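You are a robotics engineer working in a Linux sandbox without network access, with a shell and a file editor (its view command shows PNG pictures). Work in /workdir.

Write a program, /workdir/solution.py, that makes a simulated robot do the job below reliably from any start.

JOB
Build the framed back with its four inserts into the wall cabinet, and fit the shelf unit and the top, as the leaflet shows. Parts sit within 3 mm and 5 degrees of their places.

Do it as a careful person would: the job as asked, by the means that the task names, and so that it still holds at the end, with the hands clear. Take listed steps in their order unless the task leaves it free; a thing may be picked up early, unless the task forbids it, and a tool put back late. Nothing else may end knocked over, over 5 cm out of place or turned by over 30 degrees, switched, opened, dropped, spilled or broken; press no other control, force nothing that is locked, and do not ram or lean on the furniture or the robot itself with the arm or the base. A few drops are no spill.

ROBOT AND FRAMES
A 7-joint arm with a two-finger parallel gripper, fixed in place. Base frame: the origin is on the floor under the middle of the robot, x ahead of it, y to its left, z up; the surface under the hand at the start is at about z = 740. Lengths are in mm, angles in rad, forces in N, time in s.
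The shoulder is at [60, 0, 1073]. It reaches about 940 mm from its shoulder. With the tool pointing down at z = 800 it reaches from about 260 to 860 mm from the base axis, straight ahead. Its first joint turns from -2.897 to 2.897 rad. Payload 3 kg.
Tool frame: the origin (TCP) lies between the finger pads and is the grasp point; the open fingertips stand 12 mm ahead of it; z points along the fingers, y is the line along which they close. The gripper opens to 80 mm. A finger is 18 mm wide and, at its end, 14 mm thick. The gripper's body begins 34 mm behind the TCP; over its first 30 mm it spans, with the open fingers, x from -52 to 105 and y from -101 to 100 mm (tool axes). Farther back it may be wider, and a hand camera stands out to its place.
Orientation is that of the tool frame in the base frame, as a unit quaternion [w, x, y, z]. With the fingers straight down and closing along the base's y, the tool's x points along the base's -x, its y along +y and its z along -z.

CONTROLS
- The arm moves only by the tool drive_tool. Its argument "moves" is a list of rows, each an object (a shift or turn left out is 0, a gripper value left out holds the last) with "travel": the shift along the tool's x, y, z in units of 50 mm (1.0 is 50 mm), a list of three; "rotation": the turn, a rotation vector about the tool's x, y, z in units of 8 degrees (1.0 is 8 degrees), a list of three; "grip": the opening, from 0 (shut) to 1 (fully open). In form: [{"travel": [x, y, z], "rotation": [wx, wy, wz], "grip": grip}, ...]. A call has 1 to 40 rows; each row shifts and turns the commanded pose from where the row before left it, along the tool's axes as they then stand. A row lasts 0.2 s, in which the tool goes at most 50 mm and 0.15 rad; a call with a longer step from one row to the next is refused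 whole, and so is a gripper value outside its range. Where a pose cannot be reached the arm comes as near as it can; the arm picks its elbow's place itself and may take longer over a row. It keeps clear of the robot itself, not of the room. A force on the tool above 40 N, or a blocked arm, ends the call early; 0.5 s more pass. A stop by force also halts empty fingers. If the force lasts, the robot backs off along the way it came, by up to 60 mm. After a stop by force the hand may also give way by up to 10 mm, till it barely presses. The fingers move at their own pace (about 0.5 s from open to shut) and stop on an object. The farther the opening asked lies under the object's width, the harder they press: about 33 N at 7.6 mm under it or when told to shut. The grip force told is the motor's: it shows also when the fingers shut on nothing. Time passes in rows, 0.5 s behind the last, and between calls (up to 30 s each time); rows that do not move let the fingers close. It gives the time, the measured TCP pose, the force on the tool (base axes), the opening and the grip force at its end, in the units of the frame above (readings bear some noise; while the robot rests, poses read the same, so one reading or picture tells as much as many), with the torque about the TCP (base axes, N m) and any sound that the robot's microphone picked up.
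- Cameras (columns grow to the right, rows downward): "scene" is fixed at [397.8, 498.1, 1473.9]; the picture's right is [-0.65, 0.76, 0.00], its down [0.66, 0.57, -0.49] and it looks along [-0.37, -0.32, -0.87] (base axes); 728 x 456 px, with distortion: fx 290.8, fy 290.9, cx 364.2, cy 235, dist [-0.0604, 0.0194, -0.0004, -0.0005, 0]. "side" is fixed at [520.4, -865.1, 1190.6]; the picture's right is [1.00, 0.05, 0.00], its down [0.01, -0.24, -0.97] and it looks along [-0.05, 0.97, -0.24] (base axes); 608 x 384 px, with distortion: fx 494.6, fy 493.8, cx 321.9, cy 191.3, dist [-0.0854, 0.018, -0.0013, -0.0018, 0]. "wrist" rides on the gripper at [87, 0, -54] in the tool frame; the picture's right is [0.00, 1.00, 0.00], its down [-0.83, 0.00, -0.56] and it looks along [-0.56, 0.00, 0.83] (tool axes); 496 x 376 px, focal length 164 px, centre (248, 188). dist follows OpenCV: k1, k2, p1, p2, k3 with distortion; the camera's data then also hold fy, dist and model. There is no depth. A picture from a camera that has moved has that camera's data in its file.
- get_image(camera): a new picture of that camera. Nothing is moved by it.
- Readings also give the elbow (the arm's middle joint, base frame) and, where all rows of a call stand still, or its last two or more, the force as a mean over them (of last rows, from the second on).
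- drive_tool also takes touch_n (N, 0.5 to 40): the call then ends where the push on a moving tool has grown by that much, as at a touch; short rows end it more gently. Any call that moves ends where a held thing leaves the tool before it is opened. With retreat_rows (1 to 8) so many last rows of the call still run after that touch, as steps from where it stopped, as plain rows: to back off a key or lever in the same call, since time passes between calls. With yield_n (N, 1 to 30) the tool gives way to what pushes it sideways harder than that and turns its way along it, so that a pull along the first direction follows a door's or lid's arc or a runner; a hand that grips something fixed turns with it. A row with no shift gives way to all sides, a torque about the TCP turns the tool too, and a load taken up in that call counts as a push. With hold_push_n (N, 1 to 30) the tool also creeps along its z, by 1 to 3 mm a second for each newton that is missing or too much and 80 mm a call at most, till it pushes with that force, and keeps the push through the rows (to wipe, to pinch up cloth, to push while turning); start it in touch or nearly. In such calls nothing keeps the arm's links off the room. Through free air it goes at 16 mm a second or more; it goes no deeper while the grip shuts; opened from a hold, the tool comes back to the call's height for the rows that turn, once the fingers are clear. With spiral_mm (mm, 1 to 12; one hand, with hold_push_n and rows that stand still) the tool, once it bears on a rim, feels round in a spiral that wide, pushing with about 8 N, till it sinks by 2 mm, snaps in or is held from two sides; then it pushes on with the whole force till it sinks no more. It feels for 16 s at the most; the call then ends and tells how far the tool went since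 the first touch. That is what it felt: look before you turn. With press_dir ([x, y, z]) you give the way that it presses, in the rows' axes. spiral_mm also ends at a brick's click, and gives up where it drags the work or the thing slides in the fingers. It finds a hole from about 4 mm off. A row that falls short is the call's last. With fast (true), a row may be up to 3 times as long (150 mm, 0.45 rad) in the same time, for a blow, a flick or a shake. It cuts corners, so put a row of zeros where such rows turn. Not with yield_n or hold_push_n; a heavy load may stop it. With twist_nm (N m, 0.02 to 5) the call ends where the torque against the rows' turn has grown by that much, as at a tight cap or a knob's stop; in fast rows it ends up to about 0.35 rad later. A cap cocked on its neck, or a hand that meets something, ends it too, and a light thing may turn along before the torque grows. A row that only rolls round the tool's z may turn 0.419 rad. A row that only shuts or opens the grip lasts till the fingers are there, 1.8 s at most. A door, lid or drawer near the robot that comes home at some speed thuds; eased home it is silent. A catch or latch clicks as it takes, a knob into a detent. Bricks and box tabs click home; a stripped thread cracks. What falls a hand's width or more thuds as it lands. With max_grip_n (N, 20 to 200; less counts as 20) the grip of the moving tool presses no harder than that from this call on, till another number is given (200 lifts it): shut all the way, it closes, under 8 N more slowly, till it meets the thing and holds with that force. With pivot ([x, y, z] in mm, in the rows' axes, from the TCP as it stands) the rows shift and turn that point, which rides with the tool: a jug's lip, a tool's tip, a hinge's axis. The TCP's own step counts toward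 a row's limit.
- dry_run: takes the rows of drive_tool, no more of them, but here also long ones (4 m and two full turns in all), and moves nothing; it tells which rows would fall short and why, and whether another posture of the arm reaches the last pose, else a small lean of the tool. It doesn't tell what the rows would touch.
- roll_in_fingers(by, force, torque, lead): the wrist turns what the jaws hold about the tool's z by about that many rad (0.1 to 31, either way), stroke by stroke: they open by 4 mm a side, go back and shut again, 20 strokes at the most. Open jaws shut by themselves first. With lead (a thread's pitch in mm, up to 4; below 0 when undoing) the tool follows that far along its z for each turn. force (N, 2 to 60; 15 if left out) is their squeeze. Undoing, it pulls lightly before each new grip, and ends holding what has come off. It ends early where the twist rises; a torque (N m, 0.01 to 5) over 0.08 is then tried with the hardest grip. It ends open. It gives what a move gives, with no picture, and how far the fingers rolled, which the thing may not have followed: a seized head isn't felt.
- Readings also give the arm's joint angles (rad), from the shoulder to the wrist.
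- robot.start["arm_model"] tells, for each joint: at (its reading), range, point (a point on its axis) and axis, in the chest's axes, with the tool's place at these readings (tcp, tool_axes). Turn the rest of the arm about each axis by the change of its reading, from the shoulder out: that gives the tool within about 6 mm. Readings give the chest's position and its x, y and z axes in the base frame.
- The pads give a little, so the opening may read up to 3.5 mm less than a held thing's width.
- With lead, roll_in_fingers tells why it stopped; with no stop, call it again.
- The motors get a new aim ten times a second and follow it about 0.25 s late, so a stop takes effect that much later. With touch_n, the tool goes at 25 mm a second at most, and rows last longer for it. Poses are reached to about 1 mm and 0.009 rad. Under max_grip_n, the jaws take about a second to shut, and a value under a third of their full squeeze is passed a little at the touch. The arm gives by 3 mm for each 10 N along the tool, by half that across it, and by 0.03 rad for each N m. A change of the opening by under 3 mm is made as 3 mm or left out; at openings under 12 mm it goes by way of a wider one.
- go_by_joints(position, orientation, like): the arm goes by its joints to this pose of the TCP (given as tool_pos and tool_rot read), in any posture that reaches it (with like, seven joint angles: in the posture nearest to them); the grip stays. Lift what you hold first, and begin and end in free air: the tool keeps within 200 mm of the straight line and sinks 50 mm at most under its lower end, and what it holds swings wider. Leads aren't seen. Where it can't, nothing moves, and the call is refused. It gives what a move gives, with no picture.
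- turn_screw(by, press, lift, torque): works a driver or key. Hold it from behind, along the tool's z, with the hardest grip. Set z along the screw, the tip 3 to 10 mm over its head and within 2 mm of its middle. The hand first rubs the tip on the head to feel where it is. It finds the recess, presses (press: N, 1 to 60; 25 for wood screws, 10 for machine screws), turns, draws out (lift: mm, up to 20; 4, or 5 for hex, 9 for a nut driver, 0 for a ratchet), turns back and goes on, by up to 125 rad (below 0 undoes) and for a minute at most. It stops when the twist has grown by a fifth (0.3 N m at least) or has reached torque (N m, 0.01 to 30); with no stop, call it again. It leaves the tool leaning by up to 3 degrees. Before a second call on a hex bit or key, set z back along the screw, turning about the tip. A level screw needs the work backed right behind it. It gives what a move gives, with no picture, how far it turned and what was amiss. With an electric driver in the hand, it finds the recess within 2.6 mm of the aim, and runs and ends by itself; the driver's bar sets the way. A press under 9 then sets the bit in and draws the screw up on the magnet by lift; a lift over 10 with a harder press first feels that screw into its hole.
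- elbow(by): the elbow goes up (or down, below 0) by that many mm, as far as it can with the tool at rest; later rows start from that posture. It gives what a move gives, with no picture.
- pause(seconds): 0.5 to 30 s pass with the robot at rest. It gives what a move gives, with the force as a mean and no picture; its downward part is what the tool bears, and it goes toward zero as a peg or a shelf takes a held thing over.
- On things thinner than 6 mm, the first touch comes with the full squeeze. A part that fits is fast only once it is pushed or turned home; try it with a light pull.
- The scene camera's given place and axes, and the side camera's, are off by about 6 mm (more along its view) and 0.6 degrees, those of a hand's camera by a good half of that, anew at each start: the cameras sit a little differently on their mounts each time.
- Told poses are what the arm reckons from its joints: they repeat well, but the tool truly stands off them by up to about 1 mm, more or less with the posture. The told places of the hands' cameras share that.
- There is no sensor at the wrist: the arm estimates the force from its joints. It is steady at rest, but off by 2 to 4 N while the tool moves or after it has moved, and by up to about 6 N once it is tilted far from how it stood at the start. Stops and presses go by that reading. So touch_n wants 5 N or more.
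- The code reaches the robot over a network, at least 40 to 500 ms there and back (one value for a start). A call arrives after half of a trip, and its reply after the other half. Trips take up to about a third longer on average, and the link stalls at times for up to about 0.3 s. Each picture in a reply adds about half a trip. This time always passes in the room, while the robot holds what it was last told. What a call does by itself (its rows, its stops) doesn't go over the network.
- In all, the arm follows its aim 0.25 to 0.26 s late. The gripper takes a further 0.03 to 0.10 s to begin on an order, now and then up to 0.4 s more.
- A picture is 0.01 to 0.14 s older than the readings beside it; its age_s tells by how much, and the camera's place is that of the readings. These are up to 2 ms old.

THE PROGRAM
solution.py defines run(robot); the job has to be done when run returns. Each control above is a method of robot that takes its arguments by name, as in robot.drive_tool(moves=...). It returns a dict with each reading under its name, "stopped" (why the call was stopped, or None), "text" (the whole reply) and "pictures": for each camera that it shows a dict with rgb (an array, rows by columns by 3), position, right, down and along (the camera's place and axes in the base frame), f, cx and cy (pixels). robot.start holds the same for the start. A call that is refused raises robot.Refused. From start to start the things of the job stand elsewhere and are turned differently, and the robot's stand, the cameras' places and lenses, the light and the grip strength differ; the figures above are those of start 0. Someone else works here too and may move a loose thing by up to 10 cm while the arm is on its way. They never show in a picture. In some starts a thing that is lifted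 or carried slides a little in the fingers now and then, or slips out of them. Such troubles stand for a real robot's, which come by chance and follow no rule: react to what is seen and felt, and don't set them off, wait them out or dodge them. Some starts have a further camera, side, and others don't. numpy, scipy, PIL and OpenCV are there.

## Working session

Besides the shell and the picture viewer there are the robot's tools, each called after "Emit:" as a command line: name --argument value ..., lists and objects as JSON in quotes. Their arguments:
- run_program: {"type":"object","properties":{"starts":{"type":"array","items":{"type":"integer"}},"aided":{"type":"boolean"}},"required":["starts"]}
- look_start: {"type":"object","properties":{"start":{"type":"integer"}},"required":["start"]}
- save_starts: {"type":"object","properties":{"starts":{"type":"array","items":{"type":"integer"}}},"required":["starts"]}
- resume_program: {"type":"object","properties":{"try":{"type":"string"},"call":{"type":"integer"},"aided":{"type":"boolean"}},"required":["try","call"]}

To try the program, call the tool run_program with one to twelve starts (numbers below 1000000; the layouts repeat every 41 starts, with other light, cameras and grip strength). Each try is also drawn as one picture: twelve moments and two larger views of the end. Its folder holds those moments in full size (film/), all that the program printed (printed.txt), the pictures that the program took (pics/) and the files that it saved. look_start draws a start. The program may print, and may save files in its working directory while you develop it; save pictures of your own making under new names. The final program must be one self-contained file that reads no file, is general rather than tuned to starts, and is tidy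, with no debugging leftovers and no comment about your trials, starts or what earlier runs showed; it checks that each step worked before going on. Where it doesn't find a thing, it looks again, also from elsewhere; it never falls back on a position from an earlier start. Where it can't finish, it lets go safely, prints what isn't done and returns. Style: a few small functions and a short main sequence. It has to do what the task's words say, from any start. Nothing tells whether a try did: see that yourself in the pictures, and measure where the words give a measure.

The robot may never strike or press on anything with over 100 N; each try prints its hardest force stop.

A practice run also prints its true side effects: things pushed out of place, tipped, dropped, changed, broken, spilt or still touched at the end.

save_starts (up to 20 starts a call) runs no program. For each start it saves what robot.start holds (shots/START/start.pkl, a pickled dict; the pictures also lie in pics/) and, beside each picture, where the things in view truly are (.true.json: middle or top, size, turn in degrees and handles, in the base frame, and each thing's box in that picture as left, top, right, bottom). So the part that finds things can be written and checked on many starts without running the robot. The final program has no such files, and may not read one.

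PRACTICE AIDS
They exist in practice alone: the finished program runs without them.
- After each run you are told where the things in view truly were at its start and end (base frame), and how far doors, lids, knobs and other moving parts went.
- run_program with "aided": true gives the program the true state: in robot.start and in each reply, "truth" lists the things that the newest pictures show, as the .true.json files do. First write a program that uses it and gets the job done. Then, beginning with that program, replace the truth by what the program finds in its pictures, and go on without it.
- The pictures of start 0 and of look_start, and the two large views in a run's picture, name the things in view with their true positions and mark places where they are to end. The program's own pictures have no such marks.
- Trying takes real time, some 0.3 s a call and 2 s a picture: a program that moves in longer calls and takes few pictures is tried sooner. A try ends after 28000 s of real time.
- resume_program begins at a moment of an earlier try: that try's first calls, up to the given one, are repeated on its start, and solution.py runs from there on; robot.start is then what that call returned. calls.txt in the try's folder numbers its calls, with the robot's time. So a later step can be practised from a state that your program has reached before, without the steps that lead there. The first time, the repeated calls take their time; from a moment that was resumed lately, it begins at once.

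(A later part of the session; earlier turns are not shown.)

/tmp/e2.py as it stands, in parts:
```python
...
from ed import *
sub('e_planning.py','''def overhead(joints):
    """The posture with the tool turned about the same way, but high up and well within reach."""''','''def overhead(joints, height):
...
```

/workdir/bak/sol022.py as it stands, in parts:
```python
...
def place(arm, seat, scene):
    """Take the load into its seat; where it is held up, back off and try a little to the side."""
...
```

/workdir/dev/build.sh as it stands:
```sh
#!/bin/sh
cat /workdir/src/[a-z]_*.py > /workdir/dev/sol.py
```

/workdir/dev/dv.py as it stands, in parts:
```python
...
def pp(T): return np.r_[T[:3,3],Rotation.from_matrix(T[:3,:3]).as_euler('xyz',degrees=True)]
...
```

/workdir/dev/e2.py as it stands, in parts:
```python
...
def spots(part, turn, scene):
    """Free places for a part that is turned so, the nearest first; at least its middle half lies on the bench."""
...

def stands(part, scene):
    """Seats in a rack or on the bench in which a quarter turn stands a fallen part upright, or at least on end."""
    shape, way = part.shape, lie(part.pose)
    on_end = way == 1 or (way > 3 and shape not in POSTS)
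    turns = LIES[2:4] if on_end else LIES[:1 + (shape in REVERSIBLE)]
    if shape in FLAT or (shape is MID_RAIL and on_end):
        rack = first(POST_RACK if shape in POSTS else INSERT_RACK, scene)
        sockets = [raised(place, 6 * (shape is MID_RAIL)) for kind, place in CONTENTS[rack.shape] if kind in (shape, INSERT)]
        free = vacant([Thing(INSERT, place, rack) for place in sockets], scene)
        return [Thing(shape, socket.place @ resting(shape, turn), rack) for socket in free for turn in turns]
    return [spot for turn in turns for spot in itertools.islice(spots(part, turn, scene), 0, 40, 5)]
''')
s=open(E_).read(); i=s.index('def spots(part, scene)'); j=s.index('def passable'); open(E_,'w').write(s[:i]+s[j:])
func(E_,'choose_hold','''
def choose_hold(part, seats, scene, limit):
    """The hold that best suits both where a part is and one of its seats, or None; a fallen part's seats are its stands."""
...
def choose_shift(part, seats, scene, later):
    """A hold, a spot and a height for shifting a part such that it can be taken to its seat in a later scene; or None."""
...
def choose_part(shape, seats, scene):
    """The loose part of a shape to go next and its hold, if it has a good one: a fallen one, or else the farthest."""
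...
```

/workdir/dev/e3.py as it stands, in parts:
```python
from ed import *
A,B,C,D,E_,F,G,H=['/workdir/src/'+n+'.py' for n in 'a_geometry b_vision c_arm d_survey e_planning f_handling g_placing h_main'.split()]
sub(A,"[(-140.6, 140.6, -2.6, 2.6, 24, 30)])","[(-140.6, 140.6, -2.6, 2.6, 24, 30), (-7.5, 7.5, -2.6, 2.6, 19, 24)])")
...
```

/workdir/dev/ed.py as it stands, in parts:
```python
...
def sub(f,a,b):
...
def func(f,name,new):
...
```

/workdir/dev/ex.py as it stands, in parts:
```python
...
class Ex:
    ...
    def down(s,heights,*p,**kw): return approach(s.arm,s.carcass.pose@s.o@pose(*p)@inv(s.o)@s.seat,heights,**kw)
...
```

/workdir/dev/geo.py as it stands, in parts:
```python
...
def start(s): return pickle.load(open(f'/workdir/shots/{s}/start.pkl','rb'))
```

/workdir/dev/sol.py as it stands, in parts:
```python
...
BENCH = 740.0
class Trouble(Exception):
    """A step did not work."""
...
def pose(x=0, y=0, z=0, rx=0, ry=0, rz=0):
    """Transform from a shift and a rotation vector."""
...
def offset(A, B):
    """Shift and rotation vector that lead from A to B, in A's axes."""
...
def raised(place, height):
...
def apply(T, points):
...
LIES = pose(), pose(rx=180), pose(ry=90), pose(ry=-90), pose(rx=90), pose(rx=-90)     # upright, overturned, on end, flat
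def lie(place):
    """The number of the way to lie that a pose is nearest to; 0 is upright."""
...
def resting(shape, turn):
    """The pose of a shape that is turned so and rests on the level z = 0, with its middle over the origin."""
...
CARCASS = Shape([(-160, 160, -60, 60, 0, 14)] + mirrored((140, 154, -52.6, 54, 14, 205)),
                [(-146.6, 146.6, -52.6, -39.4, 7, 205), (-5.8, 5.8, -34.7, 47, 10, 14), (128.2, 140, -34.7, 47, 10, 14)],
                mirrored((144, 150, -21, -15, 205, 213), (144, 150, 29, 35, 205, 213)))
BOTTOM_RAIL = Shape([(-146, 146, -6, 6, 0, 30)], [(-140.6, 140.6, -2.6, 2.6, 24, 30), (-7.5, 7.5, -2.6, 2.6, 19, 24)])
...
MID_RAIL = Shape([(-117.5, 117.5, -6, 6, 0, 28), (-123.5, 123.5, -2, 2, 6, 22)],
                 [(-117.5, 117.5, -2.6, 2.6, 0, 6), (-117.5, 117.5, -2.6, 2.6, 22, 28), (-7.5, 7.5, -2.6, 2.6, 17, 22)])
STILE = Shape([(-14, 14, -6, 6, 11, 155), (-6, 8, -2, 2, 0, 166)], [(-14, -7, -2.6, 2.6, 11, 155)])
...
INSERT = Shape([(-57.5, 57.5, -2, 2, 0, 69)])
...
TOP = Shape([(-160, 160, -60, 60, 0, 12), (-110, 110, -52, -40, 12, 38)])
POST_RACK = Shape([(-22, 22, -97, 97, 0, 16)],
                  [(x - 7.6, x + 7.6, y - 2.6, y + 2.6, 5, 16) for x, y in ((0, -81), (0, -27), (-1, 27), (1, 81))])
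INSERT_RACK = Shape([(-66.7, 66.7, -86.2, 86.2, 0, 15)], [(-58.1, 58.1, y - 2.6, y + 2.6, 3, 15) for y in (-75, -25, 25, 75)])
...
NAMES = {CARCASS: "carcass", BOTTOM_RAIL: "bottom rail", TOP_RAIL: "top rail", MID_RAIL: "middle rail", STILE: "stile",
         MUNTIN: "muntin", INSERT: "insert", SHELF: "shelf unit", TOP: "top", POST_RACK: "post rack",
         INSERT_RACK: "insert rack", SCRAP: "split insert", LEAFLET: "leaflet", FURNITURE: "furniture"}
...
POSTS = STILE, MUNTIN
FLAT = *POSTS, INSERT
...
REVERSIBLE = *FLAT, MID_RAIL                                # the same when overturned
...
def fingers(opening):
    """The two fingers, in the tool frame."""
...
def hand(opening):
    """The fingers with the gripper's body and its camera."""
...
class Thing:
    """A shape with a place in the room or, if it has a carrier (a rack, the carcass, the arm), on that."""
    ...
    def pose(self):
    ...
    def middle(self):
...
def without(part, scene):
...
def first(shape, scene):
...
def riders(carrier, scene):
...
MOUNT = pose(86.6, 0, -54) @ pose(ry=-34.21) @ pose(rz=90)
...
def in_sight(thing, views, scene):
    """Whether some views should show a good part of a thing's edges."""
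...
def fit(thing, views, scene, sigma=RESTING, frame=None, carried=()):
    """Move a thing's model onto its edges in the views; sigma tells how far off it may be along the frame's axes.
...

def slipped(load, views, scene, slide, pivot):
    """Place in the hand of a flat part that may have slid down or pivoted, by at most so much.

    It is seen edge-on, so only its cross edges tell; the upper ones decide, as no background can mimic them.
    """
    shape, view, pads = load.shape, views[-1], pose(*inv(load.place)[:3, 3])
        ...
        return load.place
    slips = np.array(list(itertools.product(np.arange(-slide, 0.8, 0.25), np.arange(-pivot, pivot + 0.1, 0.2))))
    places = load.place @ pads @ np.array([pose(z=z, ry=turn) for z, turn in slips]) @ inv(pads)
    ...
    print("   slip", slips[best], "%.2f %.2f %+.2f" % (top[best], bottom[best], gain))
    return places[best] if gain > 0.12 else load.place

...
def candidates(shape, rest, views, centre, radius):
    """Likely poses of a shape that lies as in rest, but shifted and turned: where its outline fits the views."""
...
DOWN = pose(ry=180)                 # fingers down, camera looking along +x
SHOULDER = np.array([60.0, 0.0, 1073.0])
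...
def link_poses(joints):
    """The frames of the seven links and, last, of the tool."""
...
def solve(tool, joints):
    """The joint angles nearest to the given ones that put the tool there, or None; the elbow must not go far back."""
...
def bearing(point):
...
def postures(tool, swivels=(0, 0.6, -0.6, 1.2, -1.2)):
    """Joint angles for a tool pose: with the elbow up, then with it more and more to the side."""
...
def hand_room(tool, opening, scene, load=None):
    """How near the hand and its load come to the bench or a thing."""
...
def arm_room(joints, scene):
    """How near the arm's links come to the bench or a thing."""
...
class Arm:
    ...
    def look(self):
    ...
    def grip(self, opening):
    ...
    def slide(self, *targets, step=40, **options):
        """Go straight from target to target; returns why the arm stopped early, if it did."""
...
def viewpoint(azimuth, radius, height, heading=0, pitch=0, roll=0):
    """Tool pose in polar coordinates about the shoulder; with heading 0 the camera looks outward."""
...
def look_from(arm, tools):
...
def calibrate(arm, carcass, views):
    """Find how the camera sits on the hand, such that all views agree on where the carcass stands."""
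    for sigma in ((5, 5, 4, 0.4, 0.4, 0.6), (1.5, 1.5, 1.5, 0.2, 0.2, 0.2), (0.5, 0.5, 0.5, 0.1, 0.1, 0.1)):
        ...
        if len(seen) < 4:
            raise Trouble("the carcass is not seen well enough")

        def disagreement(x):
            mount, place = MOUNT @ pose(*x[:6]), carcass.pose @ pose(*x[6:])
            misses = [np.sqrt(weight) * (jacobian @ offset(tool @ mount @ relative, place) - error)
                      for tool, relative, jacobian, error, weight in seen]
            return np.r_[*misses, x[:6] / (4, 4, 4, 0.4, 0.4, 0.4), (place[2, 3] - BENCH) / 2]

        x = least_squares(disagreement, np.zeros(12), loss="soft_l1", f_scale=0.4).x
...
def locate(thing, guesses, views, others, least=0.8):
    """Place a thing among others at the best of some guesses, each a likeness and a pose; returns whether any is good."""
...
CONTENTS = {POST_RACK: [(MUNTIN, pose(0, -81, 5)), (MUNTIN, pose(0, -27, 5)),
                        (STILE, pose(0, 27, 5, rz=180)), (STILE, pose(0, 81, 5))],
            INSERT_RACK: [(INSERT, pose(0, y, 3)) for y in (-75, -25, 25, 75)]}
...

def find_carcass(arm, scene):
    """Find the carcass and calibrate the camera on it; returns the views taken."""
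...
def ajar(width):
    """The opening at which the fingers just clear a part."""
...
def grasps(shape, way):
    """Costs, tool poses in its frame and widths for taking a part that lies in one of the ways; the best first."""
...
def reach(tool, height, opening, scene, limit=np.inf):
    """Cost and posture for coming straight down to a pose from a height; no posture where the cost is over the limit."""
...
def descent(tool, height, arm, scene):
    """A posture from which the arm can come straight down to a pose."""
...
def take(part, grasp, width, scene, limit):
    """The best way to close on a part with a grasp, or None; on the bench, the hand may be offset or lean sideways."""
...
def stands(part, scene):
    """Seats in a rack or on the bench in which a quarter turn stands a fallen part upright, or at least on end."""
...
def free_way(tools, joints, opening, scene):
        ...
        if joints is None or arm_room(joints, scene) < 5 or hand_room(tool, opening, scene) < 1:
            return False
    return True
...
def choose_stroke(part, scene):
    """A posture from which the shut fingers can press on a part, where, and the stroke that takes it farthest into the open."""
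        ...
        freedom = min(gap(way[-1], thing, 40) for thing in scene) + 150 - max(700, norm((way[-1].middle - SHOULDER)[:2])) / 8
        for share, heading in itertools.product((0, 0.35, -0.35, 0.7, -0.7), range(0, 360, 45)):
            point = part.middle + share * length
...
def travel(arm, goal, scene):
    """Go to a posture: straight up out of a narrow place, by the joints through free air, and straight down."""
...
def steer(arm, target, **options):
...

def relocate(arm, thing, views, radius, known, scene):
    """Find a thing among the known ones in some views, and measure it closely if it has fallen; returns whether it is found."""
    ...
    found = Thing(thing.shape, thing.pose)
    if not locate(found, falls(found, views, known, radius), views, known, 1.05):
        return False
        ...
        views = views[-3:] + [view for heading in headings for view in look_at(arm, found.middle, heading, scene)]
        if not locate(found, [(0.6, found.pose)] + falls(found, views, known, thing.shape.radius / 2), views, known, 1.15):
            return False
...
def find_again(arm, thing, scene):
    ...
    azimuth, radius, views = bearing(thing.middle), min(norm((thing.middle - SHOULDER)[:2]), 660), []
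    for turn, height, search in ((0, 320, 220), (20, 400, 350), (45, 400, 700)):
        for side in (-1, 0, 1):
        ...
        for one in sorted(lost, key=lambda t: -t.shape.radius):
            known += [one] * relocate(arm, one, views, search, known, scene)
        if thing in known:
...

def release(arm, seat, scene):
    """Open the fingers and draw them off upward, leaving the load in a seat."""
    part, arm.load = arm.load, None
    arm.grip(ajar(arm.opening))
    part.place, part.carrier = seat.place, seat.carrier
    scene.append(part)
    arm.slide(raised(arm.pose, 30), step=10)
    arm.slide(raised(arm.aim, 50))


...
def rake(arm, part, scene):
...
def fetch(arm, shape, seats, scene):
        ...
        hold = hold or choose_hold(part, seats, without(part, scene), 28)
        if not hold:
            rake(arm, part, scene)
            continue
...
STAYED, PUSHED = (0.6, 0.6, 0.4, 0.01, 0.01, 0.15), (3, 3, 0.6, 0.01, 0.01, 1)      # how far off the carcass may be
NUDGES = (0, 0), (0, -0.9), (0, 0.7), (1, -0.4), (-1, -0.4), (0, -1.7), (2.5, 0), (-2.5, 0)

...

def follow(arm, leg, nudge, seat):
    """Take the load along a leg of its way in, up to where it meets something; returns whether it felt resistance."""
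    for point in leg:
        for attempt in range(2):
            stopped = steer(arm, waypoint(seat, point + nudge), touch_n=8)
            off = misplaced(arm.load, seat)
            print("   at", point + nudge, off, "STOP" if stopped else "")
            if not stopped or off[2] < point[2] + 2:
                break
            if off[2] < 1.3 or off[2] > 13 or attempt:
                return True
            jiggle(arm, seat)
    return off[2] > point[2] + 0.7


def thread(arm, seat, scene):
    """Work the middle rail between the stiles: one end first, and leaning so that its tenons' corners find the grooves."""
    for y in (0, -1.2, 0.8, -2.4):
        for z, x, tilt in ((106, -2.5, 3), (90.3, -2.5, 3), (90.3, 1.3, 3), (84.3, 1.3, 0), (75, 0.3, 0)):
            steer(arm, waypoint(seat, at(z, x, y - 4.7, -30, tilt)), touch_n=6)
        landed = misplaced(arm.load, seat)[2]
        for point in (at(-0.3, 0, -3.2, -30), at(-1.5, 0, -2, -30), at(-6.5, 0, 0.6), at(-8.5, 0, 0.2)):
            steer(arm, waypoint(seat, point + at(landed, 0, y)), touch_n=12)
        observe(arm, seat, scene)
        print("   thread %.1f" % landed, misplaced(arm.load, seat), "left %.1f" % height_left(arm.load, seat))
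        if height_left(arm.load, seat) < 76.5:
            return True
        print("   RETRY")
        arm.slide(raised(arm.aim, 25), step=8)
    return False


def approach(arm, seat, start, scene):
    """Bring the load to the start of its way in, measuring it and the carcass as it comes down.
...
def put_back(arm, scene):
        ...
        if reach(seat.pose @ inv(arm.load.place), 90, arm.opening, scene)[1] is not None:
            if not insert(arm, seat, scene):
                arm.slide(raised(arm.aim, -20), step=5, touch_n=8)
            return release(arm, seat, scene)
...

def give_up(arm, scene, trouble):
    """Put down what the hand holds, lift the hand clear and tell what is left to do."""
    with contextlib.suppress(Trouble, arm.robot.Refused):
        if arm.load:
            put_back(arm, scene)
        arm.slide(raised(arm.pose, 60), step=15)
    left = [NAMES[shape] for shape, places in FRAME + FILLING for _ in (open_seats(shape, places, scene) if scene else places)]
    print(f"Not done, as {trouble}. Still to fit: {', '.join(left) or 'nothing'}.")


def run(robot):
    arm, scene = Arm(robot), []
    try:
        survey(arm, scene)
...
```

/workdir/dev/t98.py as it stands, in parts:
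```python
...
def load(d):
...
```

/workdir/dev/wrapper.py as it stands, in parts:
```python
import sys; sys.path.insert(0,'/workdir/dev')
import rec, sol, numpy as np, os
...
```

```bash
cd /workdir && cat dev/ed.py && cat > tmp/e1.py <<'E'
import sys; sys.path.insert(0,'/workdir/dev')
from ed import *
sub('b_vision','def slipped(load, views, scene, slide, pivot):','def slipped(load, views, scene, slide, pivot, proof):')
sub('b_vision','''    It is seen edge-on, so only its cross edges tell; the upper ones decide, as no background can mimic them.
''','''    It is seen edge-on, so only its cross edges tell. The upper ones, which no background can mimic, must give some proof.
''')
sub('b_vision','np.arange(-pivot, pivot + 0.1, 0.2))))','np.linspace(-pivot, pivot, min(10 * pivot, 120) + 1))))')
sub('b_vision','if gain > 0.12 else','if gain > proof else')
func('g_placing','observe','''def observe(arm, seat, scene, *earlier, slide=0, pivot=0, proof=0.12):
    """Take a picture and update the load and what its seat is in; a flat load may have slid or pivoted by so much."""
    view, base, screens = arm.look(), seat.carrier, scene + [arm.load]
    if pivot and arm.load.shape in FLAT and edge_on(arm.load):
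        arm.load.place = slipped(arm.load, [*earlier, view], scene, slide, pivot, proof)
    track_load(arm.load, view, scene)
    view.as_expected = True
    if base and not in_cabinet(seat):
        fit(base, [view], screens, STAYED, carried=riders(base, scene))
    elif base and seat.shape is not TOP and in_sight(base, [view], screens):
        view.as_expected = refit(base, view, screens, STAYED, PUSHED) > 0.35
    return view
''')
func('g_placing','follow','''def follow(arm, leg, nudge, seat):
    """Take the load along a leg of its way in, up to where it meets something; returns how far it falls short."""
    for point in leg:
        for attempt in range(2):
            stopped = steer(arm, waypoint(seat, point + nudge), touch_n=8)
            height = misplaced(arm.load, seat)[2]
            print("   at", point + nudge, misplaced(arm.load, seat), "STOP" if stopped else "")
            if not stopped or height < point[2] + 2:
                break
            if height < 1.3 or height > 13 or attempt:
                return height - leg[-1][2]
            jiggle(arm, seat)
    return height - leg[-1][2]


def get_through(arm, leg, nudges, seat, scene):
    """Follow a leg to its end; where the load is held up, back off and try a little to the side."""
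    goal = leg[-1][2]
    narrow = goal > 0 and seat.shape in FLAT
    for nudge in nudges:
        short = follow(arm, leg, at(0, *nudge), seat)
        observe(arm, seat, scene, slide=0.5, pivot=7 * (narrow and seat.shape is INSERT and short > 0.7), proof=0.07)
        left = max(height_left(arm.load, seat), goal + 1)
        print("   end", misplaced(arm.load, seat), "left %.1f" % height_left(arm.load, seat))
        if left < max(0, goal) + 2.3 and not (narrow and short > 1.05):
            return True
        print("   RETRY")
        arm.slide(raised(arm.aim, 8))
        ahead = [point for point in leg if point[2] < left]
        leg = gate(left, 0, *ahead[0][:2])[:2] + ahead
    return False
''')
func('g_placing','approach','''def approach(arm, seat, start, scene, shaken):
    """Bring the load to the start of its way in, measuring it and the carcass as it comes down.

    A load that has been held up has probably pivoted in the fingers. The top would hide the carcass, so it comes down before it.
    """
    height = max(40, 240 - seat.place[2, 3] - start[2]) if in_cabinet(seat) else 25
    for _ in range(3):
        joints = descent(waypoint(seat, start) @ inv(arm.load.place), height + 20, arm, scene)
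        aside = solve(pose(*130 * scene[0].pose[:3, 1]) @ link_poses(joints)[-1], joints)
        peeking = seat.shape is TOP and in_cabinet(seat) and aside is not None
        travel(arm, aside if peeking else joints, scene)
        view = arm.look()
        arm.slide(raised(arm.aim, -20))
        view = observe(arm, seat, scene, view, slide=26, pivot=30 if shaken else 12, proof=-1 if shaken else 0.12)
        if glimpsed(scene[0], view, scene + [arm.load]) if peeking else view.as_expected:
            arm.lag[:] = 0
            arm.slide(*[waypoint(seat, start + at(z)) @ inv(arm.load.place) for z in (height, 12)], step=25, touch_n=10)
            view = arm.look() if seat.shape in FLAT else view
            arm.slide(raised(arm.aim, -12), touch_n=10)
            return observe(arm, seat, scene, view, slide=14, pivot=5)
        find_again(arm, scene[0], scene)
    raise Trouble("the carcass is not seen from above")
''')
func('g_placing','insert','''def insert(arm, seat, scene, shaken=False):
    """Take the load into its seat, or else draw it out, measure it anew and try once more; returns whether it is in."""
    (start,), *way = legs(seat)
    for again, nudges in enumerate(NUDGES):
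        if again:
            print("! withdraw")
            arm.slide(raised(arm.aim, max(0, BENCH + (250 if in_cabinet(seat) else 60) - arm.load.pose[2, 3])), step=15)
        approach(arm, seat, start, scene, shaken or again)
        threaded = seat.shape is not MID_RAIL or not in_cabinet(seat) or thread(arm, seat, scene)
        if threaded and all(get_through(arm, leg, nudges, seat, scene) for leg in way):
            return True
    return False
''')
sub('g_placing','NUDGES = (0, 0), (0, -0.9), (0, 0.7), (1, -0.4), (-1, -0.4), (0, -1.7), (2.5, 0), (-2.5, 0)',
 'NUDGES = ((0, 0), (0, -0.9), (0, 0.7), (1, -0.3)), ((0, 0), (-1, 0.4), (0, -1.5), (2.5, -0.3), (-2.5, 0))')
sub('g_placing','if not insert(arm, seat, scene):\n                arm.slide(raised(arm.aim, -20)','if not insert(arm, seat, scene, shaken=True):\n                arm.slide(raised(arm.aim, -20)')
func('f_handling','release','''def release(arm, seat, scene):
    """Open the fingers and draw them off upward till they are above the load, which stays in a seat."""
    part, arm.load = arm.load, None
    arm.grip(ajar(arm.opening))
    part.place, part.carrier = seat.place, seat.carrier
    scene.append(part)
    arm.slide(raised(arm.pose, 30), step=10)
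    arm.slide(raised(arm.aim, max(50, apply(part.pose, part.shape.points)[:, 2].max() + 25 - arm.aim[2, 3])))
''')
sub('f_handling','def relocate(arm, thing, views, radius, known, scene):','def relocate(arm, thing, views, radius, known, scene, least):')
sub('f_handling','views, known, 1.05):','views, known, least - 0.1):')
sub('f_handling','views, known, 1.15):','views, known, least):')
sub('f_handling','for turn, height, search in ((0, 320, 220), (20, 400, 350), (45, 400, 700)):','for turn, height, search, least in ((0, 320, 220, 1.15), (20, 400, 350, 1.05), (45, 400, 700, 0.95)):')
sub('f_handling','relocate(arm, one, views, search, known, scene)','relocate(arm, one, views, search, known, scene, least if one is thing else 1.15)')
func('h_main','give_up','''def give_up(arm, scene, trouble):
    """Put down what the hand holds, lift the hand clear and tell what is left to do."""
    with contextlib.suppress(Trouble, arm.robot.Refused):
        if arm.load:
            put_back(arm, scene)
    with contextlib.suppress(Trouble, arm.robot.Refused):
        if arm.load:
            arm.slide(raised(arm.aim, BENCH - arm.load.middle[2]), step=5, touch_n=6)
            release(arm, Thing(arm.load.shape, arm.load.pose), scene)
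        arm.slide(raised(arm.pose, 60), step=15)
    left = [NAMES[shape] for shape, places in FRAME + FILLING for _ in (open_seats(shape, places, scene) if scene else places)]
    print(f"Not done, as {trouble}. Still to fit: {', '.join(left) or 'nothing'}.")
''')
func('d_survey','find_carcass','''def circle(arm, thing):
    """Views of a thing from all sides."""
    azimuth, radius = bearing(thing.middle), norm((thing.middle - SHOULDER)[:2])
    return look_from(arm, [viewpoint(azimuth, radius, 320, heading) for heading in (-90, 0, 90, 180)]
                     + [viewpoint(azimuth + a, min(radius + 200, 640), 400, 180, 20, 0.7 * a) for a in (22, -22)])


def find_carcass(arm, scene):
    """Find the carcass and calibrate the camera on it, which then tells its front from its back; returns the views taken."""
    azimuth, carcass, views = bearing(arm.pose[:3, 3]), Thing(CARCASS), []
    arm.slide(raised(arm.aim, max(0, BENCH + 390 - arm.pose[2, 3])))
    for turns, least in (((-36, 0, 36), 0.68), ((-70, -18, 18, 70), 0.5)):
        views += look_from(arm, [viewpoint(azimuth + a, 420, 390, -a / 2) for a in turns])
        guesses = candidates(CARCASS, pose(z=BENCH), views, viewpoint(azimuth, 480, 0)[:2, 3], 550)
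        if locate(carcass, guesses, views, scene, least):
            views += circle(arm, carcass)
            if calibrate(arm, carcass, views) and locate(carcass, [(0.3, carcass.pose)], views, scene):
                calibrate(arm, carcass, views)
                scene.append(carcass)
                return views
            arm.mount[:] = MOUNT
    raise Trouble("the carcass is not found")
''')
sub('d_survey','such that all views agree on where the carcass stands."""','such that all views agree on the carcass; returns whether enough show it."""')
sub('d_survey','raise Trouble("the carcass is not seen well enough")','return False')
sub('d_survey','''carcass.pose @ pose(*x[6:])


def grooves''','''carcass.pose @ pose(*x[6:])
    return True


def grooves''')
E
python3 tmp/e1.py && dev/build.sh && cat dev/t68.py && cat dev/wrapper.py
```

```text
import re
def sub(f,a,b):
    s=open(f).read(); assert s.count(a)==1,(f,a,s.count(a)); open(f,'w').write(s.replace(a,b))
def func(f,name,new):
    s=open(f).read(); m=re.search(r'^def %s\(.*?(?=^\S|\Z)'%name,s,re.S|re.M); assert m,name
    open(f,'w').write(s[:m.start()]+(new.strip('\n')+'\n\n\n' if new else '')+s[m.end():])Traceback (most recent call last):
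  File "/workdir/tmp/e1.py", line 3, in <module>
    sub('b_vision','def slipped(load, views, scene, slide, pivot):','def slipped(load, views, scene, slide, pivot, proof):')
    ~~~^^^^^^^^^^^^^^^^^^^^^^^^^^^^^^^^^^^^^^^^^^^^^^^^^^^^^^^^^^^^^^^^^^^^^^^^^^^^^^^^^^^^^^^^^^^^^^^^^^^^^^^^^^^^^^^^^^^^^
  File "/workdir/dev/ed.py", line 3, in sub
    s=open(f).read(); assert s.count(a)==1,(f,a,s.count(a)); open(f,'w').write(s.replace(a,b))
      ~~~~^^^
FileNotFoundError: [Errno 2] No such file or directory: 'b_vision'
```

```bash
cd /workdir && sed -i "s#^from ed import \*#import ed\nsub=lambda f,*a: ed.sub(f'/workdir/src/{f}.py',*a); func=lambda f,*a: ed.func(f'/workdir/src/{f}.py',*a)#" tmp/e1.py && python3 tmp/e1.py && head -3 tmp/e1.py > tmp/hdr.py && dev/build.sh && cat dev/t68.py && cat dev/wrapper.py
```

```text
from rp import *
for run in sys.argv[1:]:
    fs=sorted(int(f.split('state')[-1][:-4]) for f in glob.glob(f'/workdir/runs/{run}/state*.pkl'))
    if not fs: continue
    a,old=state(run,fs[0]); r=Fake(run,0,fs[0]+50); arm=Arm(r); scene=[]; t0=time.time(); o=io.StringIO(); msg=''
    with contextlib.redirect_stdout(o):
        try: survey(arm,scene)
        except End: msg='END'
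        except Trouble as t: msg=str(t)
    out=[]
    for t in old:
        if t.carrier: continue
        n=first(t.shape,scene)
        if n is None: out.append(t.name+' MISSING'); continue
        d=offset(t.pose,n.pose); d[5]=(d[5]+90)%180-90 if t.shape in SYMMETRIC else d[5]
        if norm(d[:3])>1.5 or norm(d[3:])>1: out.append(f'{t.name} {d.round(1)}')
    out+=[t.name+' NEW' for t in scene if not first(t.shape,old)]
    L=o.getvalue().split('\n'); m=lambda nm:sorted((float(l.split('[')[0].split()[-1]) for l in L if l.strip().startswith(nm+' ') and l.split('[')[0].split()[-4]!='rack'+'x'),reverse=True)[:2]
    print(run,r.n,fs[0],msg,'%.0fs'%(time.time()-t0),'scrap',m('split insert'),out,flush=True)
import sys; sys.path.insert(0,'/workdir/dev')
import rec, sol, numpy as np, os
RESUME=None      # state file
STOP=99          # number of parts after which to end
DROPS=lambda start: {}   # step -> 'low' or 'swing': practice drops
GYM=None         # start -> [(part name, kind)]: drop and recover parts without building
class Stop(Exception): pass
def main(robot):
    install,survey,fetch,state=sol.install,sol.survey,sol.fetch,[]
    start=int(os.getcwd().split('start')[-1]); drops=DROPS(start); dice=np.random.default_rng(start)
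    def logged(arm,shape,seats,scene):
        n=len(sol.riders(scene[0],scene))
        rec.save(robot,arm,scene)
        if n>=(STOP(start) if callable(STOP) else STOP): raise Stop
        print('STEP',n,sol.NAMES[shape]); install(arm,shape,seats,scene)
    def begin(arm,scene):
        state[:]=arm,scene
        if RESUME: scene[:]=rec.restore(arm,RESUME)[0]; arm.aim=arm.pose
        else: survey(arm,scene)
    def clumsy(arm,shape,seats,scene):
        seat=fetch(arm,shape,seats,scene); kind=drops.pop(len(sol.riders(scene[0],scene)),None)
        if GYM:
            if not only: only.append(arm.load)
            elif sol.in_cabinet(seat): sol.put_back(arm,scene); raise Stop
        if kind:
            print('! practice drop',kind)
            if kind=='low': arm.slide(sol.pose(*arm.aim[:3,0]*dice.uniform(-14,14))@sol.raised(arm.aim,dice.uniform(-30,0))@sol.pose(rx=dice.uniform(-2,2)),step=10)
            elif kind=='lay':
                S=[s for s in sol.itertools.islice(sol.spots(arm.home,np.eye(4),scene),400) if min(sol.gap(s,t,60) for t in scene)>45]; dice.shuffle(S)
                for s in S:
                    tool=sol.raised(s.pose,10)@sol.pose(rx=dice.choice([-14,14]))@sol.inv(arm.load.place); q=sol.reach(tool,100,45,scene,6)[1]
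                    if q is not None: sol.travel(arm,q,scene); arm.slide(tool,step=20); break
                load,arm.load=arm.load,None; arm.grip(45); arm.slide(sol.raised(arm.aim,80)); arm.grip(0); arm.load=load; raise sol.Dropped()
            else:
                way=(seat.middle-arm.load.middle)*dice.uniform(0.1,0.45); arm.slide(sol.raised(arm.aim,130),step=30)
                arm.slide(sol.pose(way[0],way[1])@sol.raised(arm.aim,0)@sol.pose(rx=dice.uniform(-6,6)),step=30)
            load,arm.load=arm.load,None; arm.grip(40); arm.grip(0); arm.load=load; raise sol.Dropped()
        return seat
    only=[]; choose=sol.choose_part; build=sol.build
    def chosen(shape,seats,scene):
        if not only: return choose(shape,seats,scene)
        p=only[0]; return p,sol.choose_hold(p,seats,sol.without(p,scene),15)
    def gym(arm,steps,scene):
        for n,(name,kind) in enumerate(GYM(start)):
            shape,places=next(s for s in sol.FRAME+sol.FILLING if sol.NAMES[s[0]].startswith(name)); only.clear(); drops[0]=kind
            rec.save(robot,arm,scene); print('STEP',n,name)
            try: install(arm,shape,sol.open_seats(shape,places,scene),scene)
            except Stop: print('! OK',name)
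            except sol.Trouble as t:
                print('! FAIL',name,t); rec.save(robot,arm,scene)
                if arm.load: sol.release(arm,sol.Thing(arm.load.shape,arm.load.pose),scene)
        raise Stop
    if GYM: sol.choose_part,sol.build=chosen,gym
    sol.install,sol.survey,sol.fetch=logged,begin,clumsy
    try: sol.run(robot); rec.save(robot,*state); print('! end')
    except Stop: print('! stopped')
    finally: sol.install,sol.survey,sol.fetch,sol.choose_part,sol.build=install,survey,fetch,choose,build
def run(robot): rec.wrap(main,robot)
```

```bash
cd /workdir/dev && (timeout 500 python3 t68.py 035_start278 035_start266 035_start257 033_start205 > ../tmp/c1.txt 2>&1 &); cat t14.py; timeout 500 python3 t14.py 37 2>&1 | tail -30; cat ../tmp/c1.txt
```

```text
from dv import *
import io,contextlib
SH={v:k for k,v in NAMES.items()}
def scene_of(st):
    sc=[Thing(SH[n],T) for n,T in pickle.load(open(f'/workdir/tmp/scene{st}.pkl','rb'))]
    for t in sc:
        if t.shape in FLAT:
            T=t.pose; t.carrier=[r for r in sc if r.shape is (INSERT_RACK if t.shape is INSERT else POST_RACK)][0]; t.pose=T
    return sc+[Thing(FURNITURE,first(POST_RACK,sc).pose)]
def fake_shift(arm,plan,scene):
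    global out
    part,*plan=plan
    out+=' [%s%s%d,%d,%d%s]'%(part.name[0]+part.name[-1],'G' if plan[2] is None else 'D' if plan[2]<1 else 'C',*offset(part.pose,plan[1].pose)[[0,1,5]].round(),'r' if abs(plan[0].lean[1,2])>.01 else 'P' if not plan[0].width else ''); part.pose=plan[1].pose; return True
sol.shift=fake_shift
if __name__=='__main__':
  for st in map(int,sys.argv[1:]):
    if not os.path.exists(f'/workdir/tmp/scene{st}.pkl'): continue
    scene=scene_of(st); out=f'{st:2d}:'; t0=time.time()
    for sh,seats in FRAME+FILLING:
      for _ in seats:
        fr=open_seats(sh,seats,scene)
        if len(riders(scene[0],scene))==3: make_room(None,FILLING,scene); out+=' |'
        part,h=choose_part(sh,fr,scene); o=without(part,scene); seat=fr[0]
        if not h and not part.carrier and (p:=choose_shift(part,fr,scene,scene)): fake_shift(None,p,scene); part,h=choose_part(sh,fr,scene)
        h=h or choose_hold(part,fr,o,28)
        if h: seat=h.seat; out+=' %2.0f%s'%(h.cost,'r' if abs(h.lean[1,2])>.01 else 'y' if h.lean[1,3] else '')
        else: out+=' ---'
        part.carrier,part.place=scene[0],seat.place
    print(out,'%.0fs'%(time.time()-t0),flush=True)
37: ---  3 --- [mlD-70,0,0] |  3  1  4  5  0  0  4 18 11  1 32s
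035_start278 28 28  18s scrap [1.02, 0.94] []
```

```bash
cd /workdir/dev && python3 top.py 37 38 39 36 && python3 - <<'E'
from t14 import *
sc=scene_of(37)
for t in sc: print(t.name,pp(t.pose))
E
```

```text
carcass [ 377.09  381.04  740.01   -0.17   -0.06 -102.93]
leaflet [635.54 739.81 744.02 -30.19   0.07 -92.6 ]
top [595.35 338.11 740.12   0.04   0.12 -91.47]
shelf unit [562.7   62.96 739.68   0.04  -0.08 -86.25]
insert rack [383.94  78.55 740.23   0.19   0.04  90.  ]
insert [458.95  78.56 742.98   0.19   0.04  90.  ]
insert [408.95  78.55 743.15   0.19   0.04  90.  ]
insert [358.95  78.55 743.31   0.19   0.04  90.  ]
insert [308.95  78.54 743.48   0.19   0.04  90.  ]
post rack [391.28 701.74 740.35  -0.1   -0.09 -89.91]
muntin [310.28 701.63 745.48  -0.1   -0.09 -89.91]
muntin [364.28 701.71 745.39  -0.1   -0.09 -89.91]
stile [418.28 701.79 745.3    0.1    0.09  90.09]
stile [472.28 701.88 745.21  -0.1   -0.09 -89.91]
bottom rail [ 451.    777.61  740.45    0.01    0.05 -164.3 ]
middle rail [422.18 581.29 740.46  -0.05  -0.03   2.53]
top rail [460.48 632.52 740.66   0.05   0.04  -2.41]
furniture [391.28 701.74 740.35  -0.1   -0.09 -89.91]
```

View /workdir/tmp/a.png

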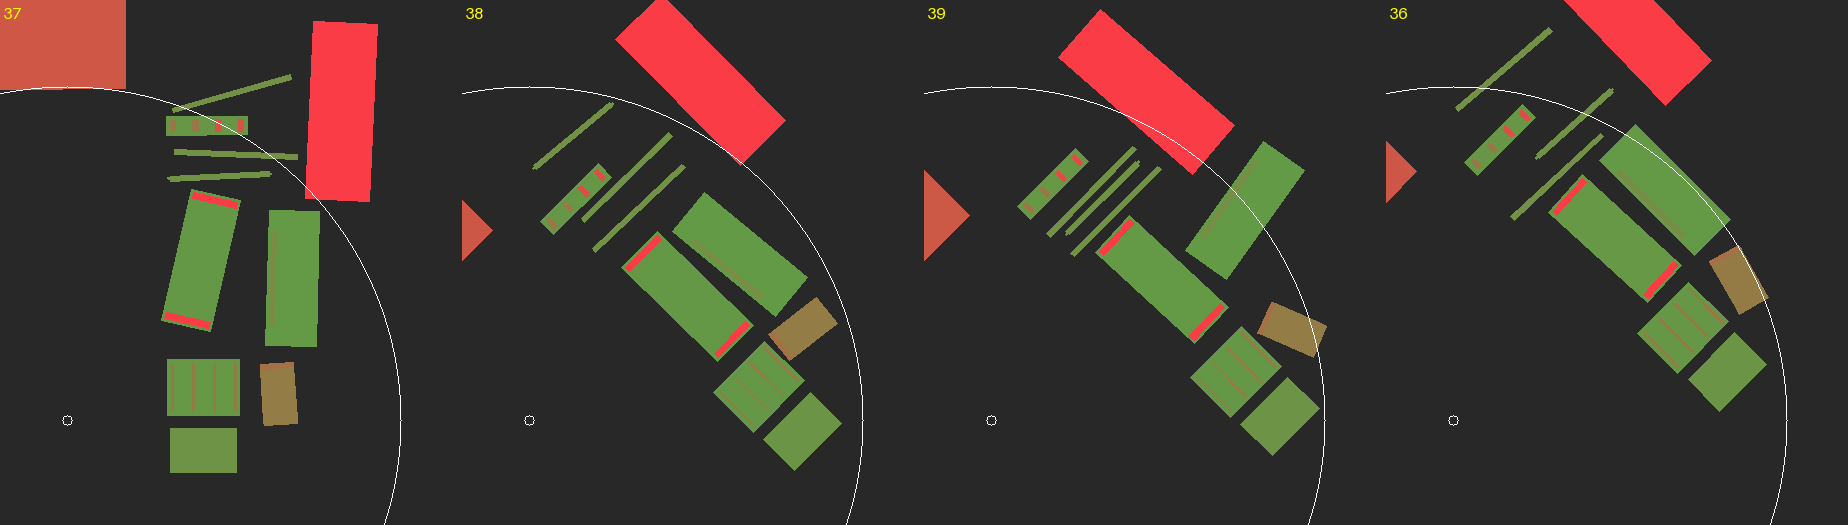

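```bash
cd /workdir/dev && cat ../tmp/c1.txt; python3 - <<'E'
from t14 import *
sc=scene_of(37); part=first(BOTTOM_RAIL,sc); o=without(part,sc)
for x,z,turn,tilt,roll in itertools.product((136,120,100),(0,6),(0,180),(0,12,24,-12,-24,-36,-48,-60),(0,9,-9,18,-18,27,-27)):
    g=pose(x,0,22+z,rz=turn)@DOWN@pose(ry=tilt); tool=part.pose@g@pose(rx=roll); op=17+abs(roll)/2.2
    room=hand_room(tool,op,o); own=gap(Thing(hand(17),g),Thing(BOTTOM_RAIL,np.eye(4)))
    if room>0 and own>2:
        q=next(postures(tool),None)
        if q is not None: print(x,z,turn,tilt,roll,'room %.1f'%room,'cost',reach(tool,90,op,o)[0],round(arm_room(q,o)))
print('stile')
part=[t for t in sc if t.shape is STILE][1]; o=without(part,sc)
for cost,g,w in grasps(STILE,0):
    h=take(part,g,w,o,28)
    if h: print(round(cost,1),offset(DOWN,g),round(h.cost,1))
E
```

```text
035_start278 28 28  18s scrap [1.02, 0.94] []
035_start266 28 28  18s scrap [1.44] []
035_start257 28 28  18s scrap [1.2, 0.81] []
033_start205 28 28  17s scrap [1.21, 0.94] []
stile
1.0 [   5.    0. -143.    0.   12.    0.] 3.8
1.0 [   5.      0.   -143.    -18.82   -0.   -179.01] 0.9
1.0 [  12.    0. -143.    0.   12.    0.] 4.5
1.0 [  12.      0.   -143.    -18.82   -0.   -179.01] 1.4
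1.0 [  -2.    0. -143.    0.   12.    0.] 3.2
1.0 [  -2.      0.   -143.    -18.82   -0.   -179.01] 0.4
2.0 [   5.    0. -143.    0.   24.    0.] 3.2
2.0 [   5.      0.   -143.    -37.42   -0.   -176.07] 1.2
2.0 [  12.    0. -143.    0.   24.    0.] 4.2
2.0 [  12.      0.   -143.    -37.42   -0.   -176.07] 2.1
2.0 [  -2.    0. -143.    0.   24.    0.] 2.3
2.0 [  -2.      0.   -143.    -37.42   -0.   -176.07] 0.2
2.5 [   5.    0. -149.    0.   12.    0.] 2.9
2.5 [   5.      0.   -149.    -18.82   -0.   -179.01] 0.0
2.5 [  12.    0. -149.    0.   12.    0.] 3.1
2.5 [  12.      0.   -149.    -18.82   -0.   -179.01] 0.0
2.5 [  -2.    0. -149.    0.   12.    0.] 2.8
2.5 [  -2.      0.   -149.    -18.82   -0.   -179.01] 0.0
3.0 [   5.      0.   -143.    -55.62   -0.   -171.19] 1.0
3.0 [  12.      0.   -143.    -55.62   -0.   -171.19] 2.4
3.0 [  -2.      0.   -143.    -55.62   -0.   -171.19] 0.0
3.5 [   5.    0. -149.    0.   24.    0.] 2.1
3.5 [   5.      0.   -149.    -37.42   -0.   -176.07] 0.0
3.5 [  12.    0. -149.    0.   24.    0.] 2.4
3.5 [  12.      0.   -149.    -37.42   -0.   -176.07] 0.3
3.5 [  -2.    0. -149.    0.   24.    0.] 2.1
3.5 [  -2.      0.   -149.    -37.42   -0.   -176.07] 0.0
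4.0 [   5.      0.   -143.    -73.21   -0.   -164.44] 2.5
4.0 [  12.      0.   -143.    -73.21   -0.   -164.44] 4.3
4.0 [  -2.      0.   -143.    -73.21   -0.   -164.44] 2.0
4.2 [   5.    0. -156.    0.   12.    0.] 3.0
4.2 [   5.      0.   -156.    -18.82   -0.   -179.01] 0.0
4.3 [  12.    0. -156.    0.   12.    0.] 3.2
4.3 [  12.      0.   -156.    -18.82   -0.   -179.01] 0.0
4.3 [  -2.    0. -156.    0.   12.    0.] 2.8
4.3 [  -2.      0.   -156.    -18.82   -0.   -179.01] 0.0
4.5 [   5.      0.   -149.    -55.62   -0.   -171.19] 0.0
4.5 [  12.      0.   -149.    -55.62   -0.   -171.19] 0.8
4.5 [  -2.      0.   -149.    -55.62   -0.   -171.19] 0.0
5.2 [   5.    0. -156.    0.   24.    0.] 2.1
5.2 [   5.      0.   -156.    -37.42   -0.   -176.07] 0.0
5.3 [  12.    0. -156.    0.   24.    0.] 2.1
5.3 [  12.      0.   -156.    -37.42   -0.   -176.07] 0.0
5.3 [  -2.    0. -156.    0.   24.    0.] 2.1
5.3 [  -2.      0.   -156.    -37.42   -0.   -176.07] 0.0
5.5 [   5.      0.   -149.    -73.21   -0.   -164.44] 1.2
5.5 [  12.      0.   -149.    -73.21   -0.   -164.44] 2.6
5.5 [  -2.      0.   -149.    -73.21   -0.   -164.44] 0.7
6.2 [   5.      0.   -156.    -55.62   -0.   -171.19] 0.0
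6.3 [  12.      0.   -156.    -55.62   -0.   -171.19] 0.0
6.3 [  -2.      0.   -156.    -55.62   -0.   -171.19] 0.0
7.2 [   5.      0.   -156.    -73.21   -0.   -164.44] 0.0
7.3 [  12.      0.   -156.    -73.21   -0.   -164.44] 0.0
7.3 [  -2.      0.   -156.    -73.21   -0.   -164.44] 0.0
```

```bash
cd /workdir && (cat tmp/hdr.py; cat <<'E'
sub('e_planning','(0, 0.35, -0.35, 0.7, -0.7)','(0, 0.35, -0.35, 0.7, -0.7, 0.92, -0.92)')
func('e_planning','stands','''def stands(part, scene):
    """Vacant seats in a rack or on the bench for a part; a quarter turn stands a fallen one upright there, or at least on end."""
    shape, way = part.shape, lie(part.pose)
    on_end = way == 1 or (way > 3 and shape not in POSTS)
    turns = LIES[2:4] if on_end else LIES[:1 + (shape in REVERSIBLE)]
    if shape in FLAT or (shape is MID_RAIL and on_end):
        rack = first(POST_RACK if shape in POSTS else INSERT_RACK, scene)
        sockets = [Thing(kind, place @ twist, rack) for kind, place in CONTENTS[rack.shape] if kind in (shape, INSERT)
                   for twist in (pose(), pose(x=2, rz=180))[:1 + (kind is STILE)]]
        return [Thing(shape, raised(socket.place, 6 * (shape is MID_RAIL)) @ resting(shape, turn), rack)
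                for socket in vacant(sockets, scene) for turn in turns]
    return [spot for turn in turns for spot in itertools.islice(spots(part, turn, scene), 0, 40, 5)]
''')
sub('f_handling','''        if not hold:
            rake(''','''        if not hold and part.carrier:
            hold = choose_hold(part, stands(part, scene), without(part, scene), 28)
        if not hold:
            rake(''')
E
) > tmp/e2.py && python3 tmp/e2.py && dev/build.sh && cd dev && python3 - <<'E'
from t14 import *
import t14
sc=scene_of(37); part=first(BOTTOM_RAIL,sc); o=without(part,sc)
t0=time.time(); plan=choose_stroke(part,o); print(time.time()-t0)
if plan:
    print(pp(plan[1]),plan[2],plan[0])
    for share in (1,0.7,0.5):
        P=part.pose; part.pose=pose(*plan[2]*share)@P
        seats=open_seats(*FRAME[0],sc); print(choose_part(BOTTOM_RAIL,seats,sc)[1]); p=choose_shift(part,seats,sc,sc)
        print(p and (round(p[1].cost,1),offset(DOWN,p[1].grasp),pp(p[2].pose),p[3])); part.pose=P
part.carrier,part.place=sc[0],FRAME[0][1][0]
seats=open_seats(*FRAME[1],sc); part,h=choose_part(STILE,seats,sc); print(pp(part.pose),h.cost); part.carrier,part.place=sc[0],h.seat.place
seats=open_seats(*FRAME[1],sc); part,h=choose_part(STILE,seats,sc); print(pp(part.pose),h)
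h=choose_hold(part,stands(part,sc),without(part,sc),28); print(h.cost,offset(DOWN,h.grasp),pp(h.seat.place)); part.place=h.seat.place
part,h=choose_part(STILE,seats,sc); print(pp(part.pose),h and (h.cost,offset(DOWN,h.grasp)))
E
```

```text
1.308274269104004
[418.28 701.79 745.3    0.1    0.09  90.09] 3.091993440157207
[472.28 701.88 745.21  -0.1   -0.09 -89.91] None
1.0 [   5.      0.   -143.    -18.82   -0.   -179.01] [-2. 27.  5.  0.  0. -0.]
[418.28 703.79 745.3   -0.1   -0.09 -89.91] None
```

```bash
cd /workdir/dev && python3 - <<'E'
from t14 import *
sc=scene_of(37); part=first(BOTTOM_RAIL,sc); o=without(part,sc)
print([(t.name,round(gap(part,t),1)) for t in o if gap(part,t)<40])
length=part.pose[:3,0]*part.shape.radius
for share in (0.92,0.97):
  point=part.middle+share*length; print(point,norm((point-SHOULDER)[:2]))
  for heading in range(0,360,15):
    for lean in (0,8,15):
      start=pose(*point[:2],770+12,rz=70)@pose(ry=-lean)@pose(rz=heading-70)@DOWN
      r=hand_room(start,0,o); q=next(postures(start),None)
      if r>0 and q is not None: print(heading,lean,round(r,1),reach(start,60,0,o)[0])
print('stile')
part.carrier,part.place=sc[0],FRAME[0][1][0]
seats=open_seats(*FRAME[1],sc); part,h=choose_part(STILE,seats,sc); part.carrier,part.place=sc[0],h.seat.place
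seats=open_seats(*FRAME[1],sc); part,h=choose_part(STILE,seats,sc)
for s in stands(part,sc):
    if lie(s.pose): continue
    h=choose_hold(part,[s],without(part,sc),28); P=part.place; part.place=s.place
    g=choose_hold(part,seats,without(part,sc),40); part.place=P
    print(pp(s.place),h and (h.cost,offset(DOWN,h.grasp)),g and (g.cost,offset(DOWN,g.grasp)))
E
```

```text
[('post rack', np.float64(8.7)), ('muntin', np.float64(17.7)), ('muntin', np.float64(29.4))]
[320.89 741.03 755.33] 785.6166992776045
105 0 1.5 7.908986056306077
[313.82 739.05 755.32] 781.4167587760455
105 0 1.5 7.909463267565145
120 0 1.5 7.933932859814215
285 0 1.5 10.925321590561767
stile
[  0.  27.   5.   0.   0. 180.] None (np.float64(5.09199344015716), array([  12.,    0., -143.,    0.,  -12.,    0.]))
[-2. 27.  5.  0.  0. -0.] (1.0, array([   5.  ,    0.  , -143.  ,  -18.82,   -0.  , -179.01])) None
```

```bash
cd /workdir/dev && python3 - <<'E'
from t14 import *
sc=scene_of(37); part=first(BOTTOM_RAIL,sc)
part.carrier,part.place=sc[0],FRAME[0][1][0]
seats=open_seats(*FRAME[1],sc); part,h=choose_part(STILE,seats,sc); part.carrier,part.place=sc[0],h.seat.place
part,h=choose_part(STILE,seats,sc); o=without(part,sc)
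for x,z,turn,tilt in itertools.product((-7,0),(6,13),(0,180),(0,3,-3,6,-6,9,-9,12,-12)):
    g=pose(x=-5,z=143)@pose(x,0,z,rz=turn)@DOWN@pose(ry=tilt); tool=part.pose@g
    a=reach(tool,90,17,o)[0]; q=next(postures(tool),None)
    if q is not None: print(x,z,turn,tilt,'take %.1f'%a,reach(tool,50,17,o)[0],'goal',[(round(hand_room(s.pose@g,17,[t for t in o if t.shape is not STILE]),1),round(reach(s.pose@g,199,17,[t for t in o if t.shape is not STILE])[0],1)) for s in seats])
E
```

```text
-7 6 0 9 take inf 3.2786862069548928 goal [(np.float64(-0.1), inf), (np.float64(-0.1), inf)]
-7 6 0 12 take 3.1 2.941536467563628 goal [(np.float64(-1.3), inf), (np.float64(-1.3), inf)]
-7 6 180 -9 take 3.9 1.2927169240577763 goal [(np.float64(-0.1), inf), (np.float64(-0.1), inf)]
-7 6 180 -12 take 0.0 0.0 goal [(np.float64(-1.3), inf), (np.float64(-1.3), inf)]
-7 13 0 9 take inf 3.3257881558588487 goal [(np.float64(-0.9), inf), (np.float64(-0.9), inf)]
-7 13 0 12 take 3.2 2.962112862745103 goal [(np.float64(-1.4), inf), (np.float64(-1.4), inf)]
-7 13 180 -9 take inf 1.5837713759076177 goal [(np.float64(-0.9), inf), (np.float64(-0.9), inf)]
-7 13 180 -12 take 0.0 0.0 goal [(np.float64(-1.4), inf), (np.float64(-1.4), inf)]
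0 6 0 6 take inf 3.715765927775264 goal [(np.float64(-0.7), inf), (np.float64(-0.7), inf)]
0 6 0 9 take 3.2 2.9635361621008993 goal [(np.float64(-2.3), inf), (np.float64(-2.3), inf)]
0 6 0 12 take 2.9 2.7655442869138547 goal [(np.float64(-2.9), inf), (np.float64(-2.9), inf)]
0 6 180 -6 take inf 2.884480968689492 goal [(np.float64(-0.7), inf), (np.float64(-0.7), inf)]
0 6 180 -9 take 0.8 0.0 goal [(np.float64(-2.3), inf), (np.float64(-2.3), inf)]
0 6 180 -12 take 0.0 0.0 goal [(np.float64(-2.9), inf), (np.float64(-2.9), inf)]
0 13 0 6 take inf 3.7524222749789047 goal [(np.float64(0.0), np.float64(12.9)), (np.float64(0.0), np.float64(14.1))]
0 13 0 9 take 3.3 2.994681336980012 goal [(np.float64(-1.3), inf), (np.float64(-1.3), inf)]
0 13 0 12 take 3.0 2.78255662989233 goal [(np.float64(-2.6), inf), (np.float64(-2.6), inf)]
0 13 180 -6 take inf 3.336461466647153 goal [(np.float64(0.0), np.float64(12.9)), (np.float64(0.0), np.float64(14.3))]
0 13 180 -9 take 1.2 0.0 goal [(np.float64(-1.3), inf), (np.float64(-1.3), inf)]
0 13 180 -12 take 0.0 0.0 goal [(np.float64(-2.6), inf), (np.float64(-2.6), inf)]
```

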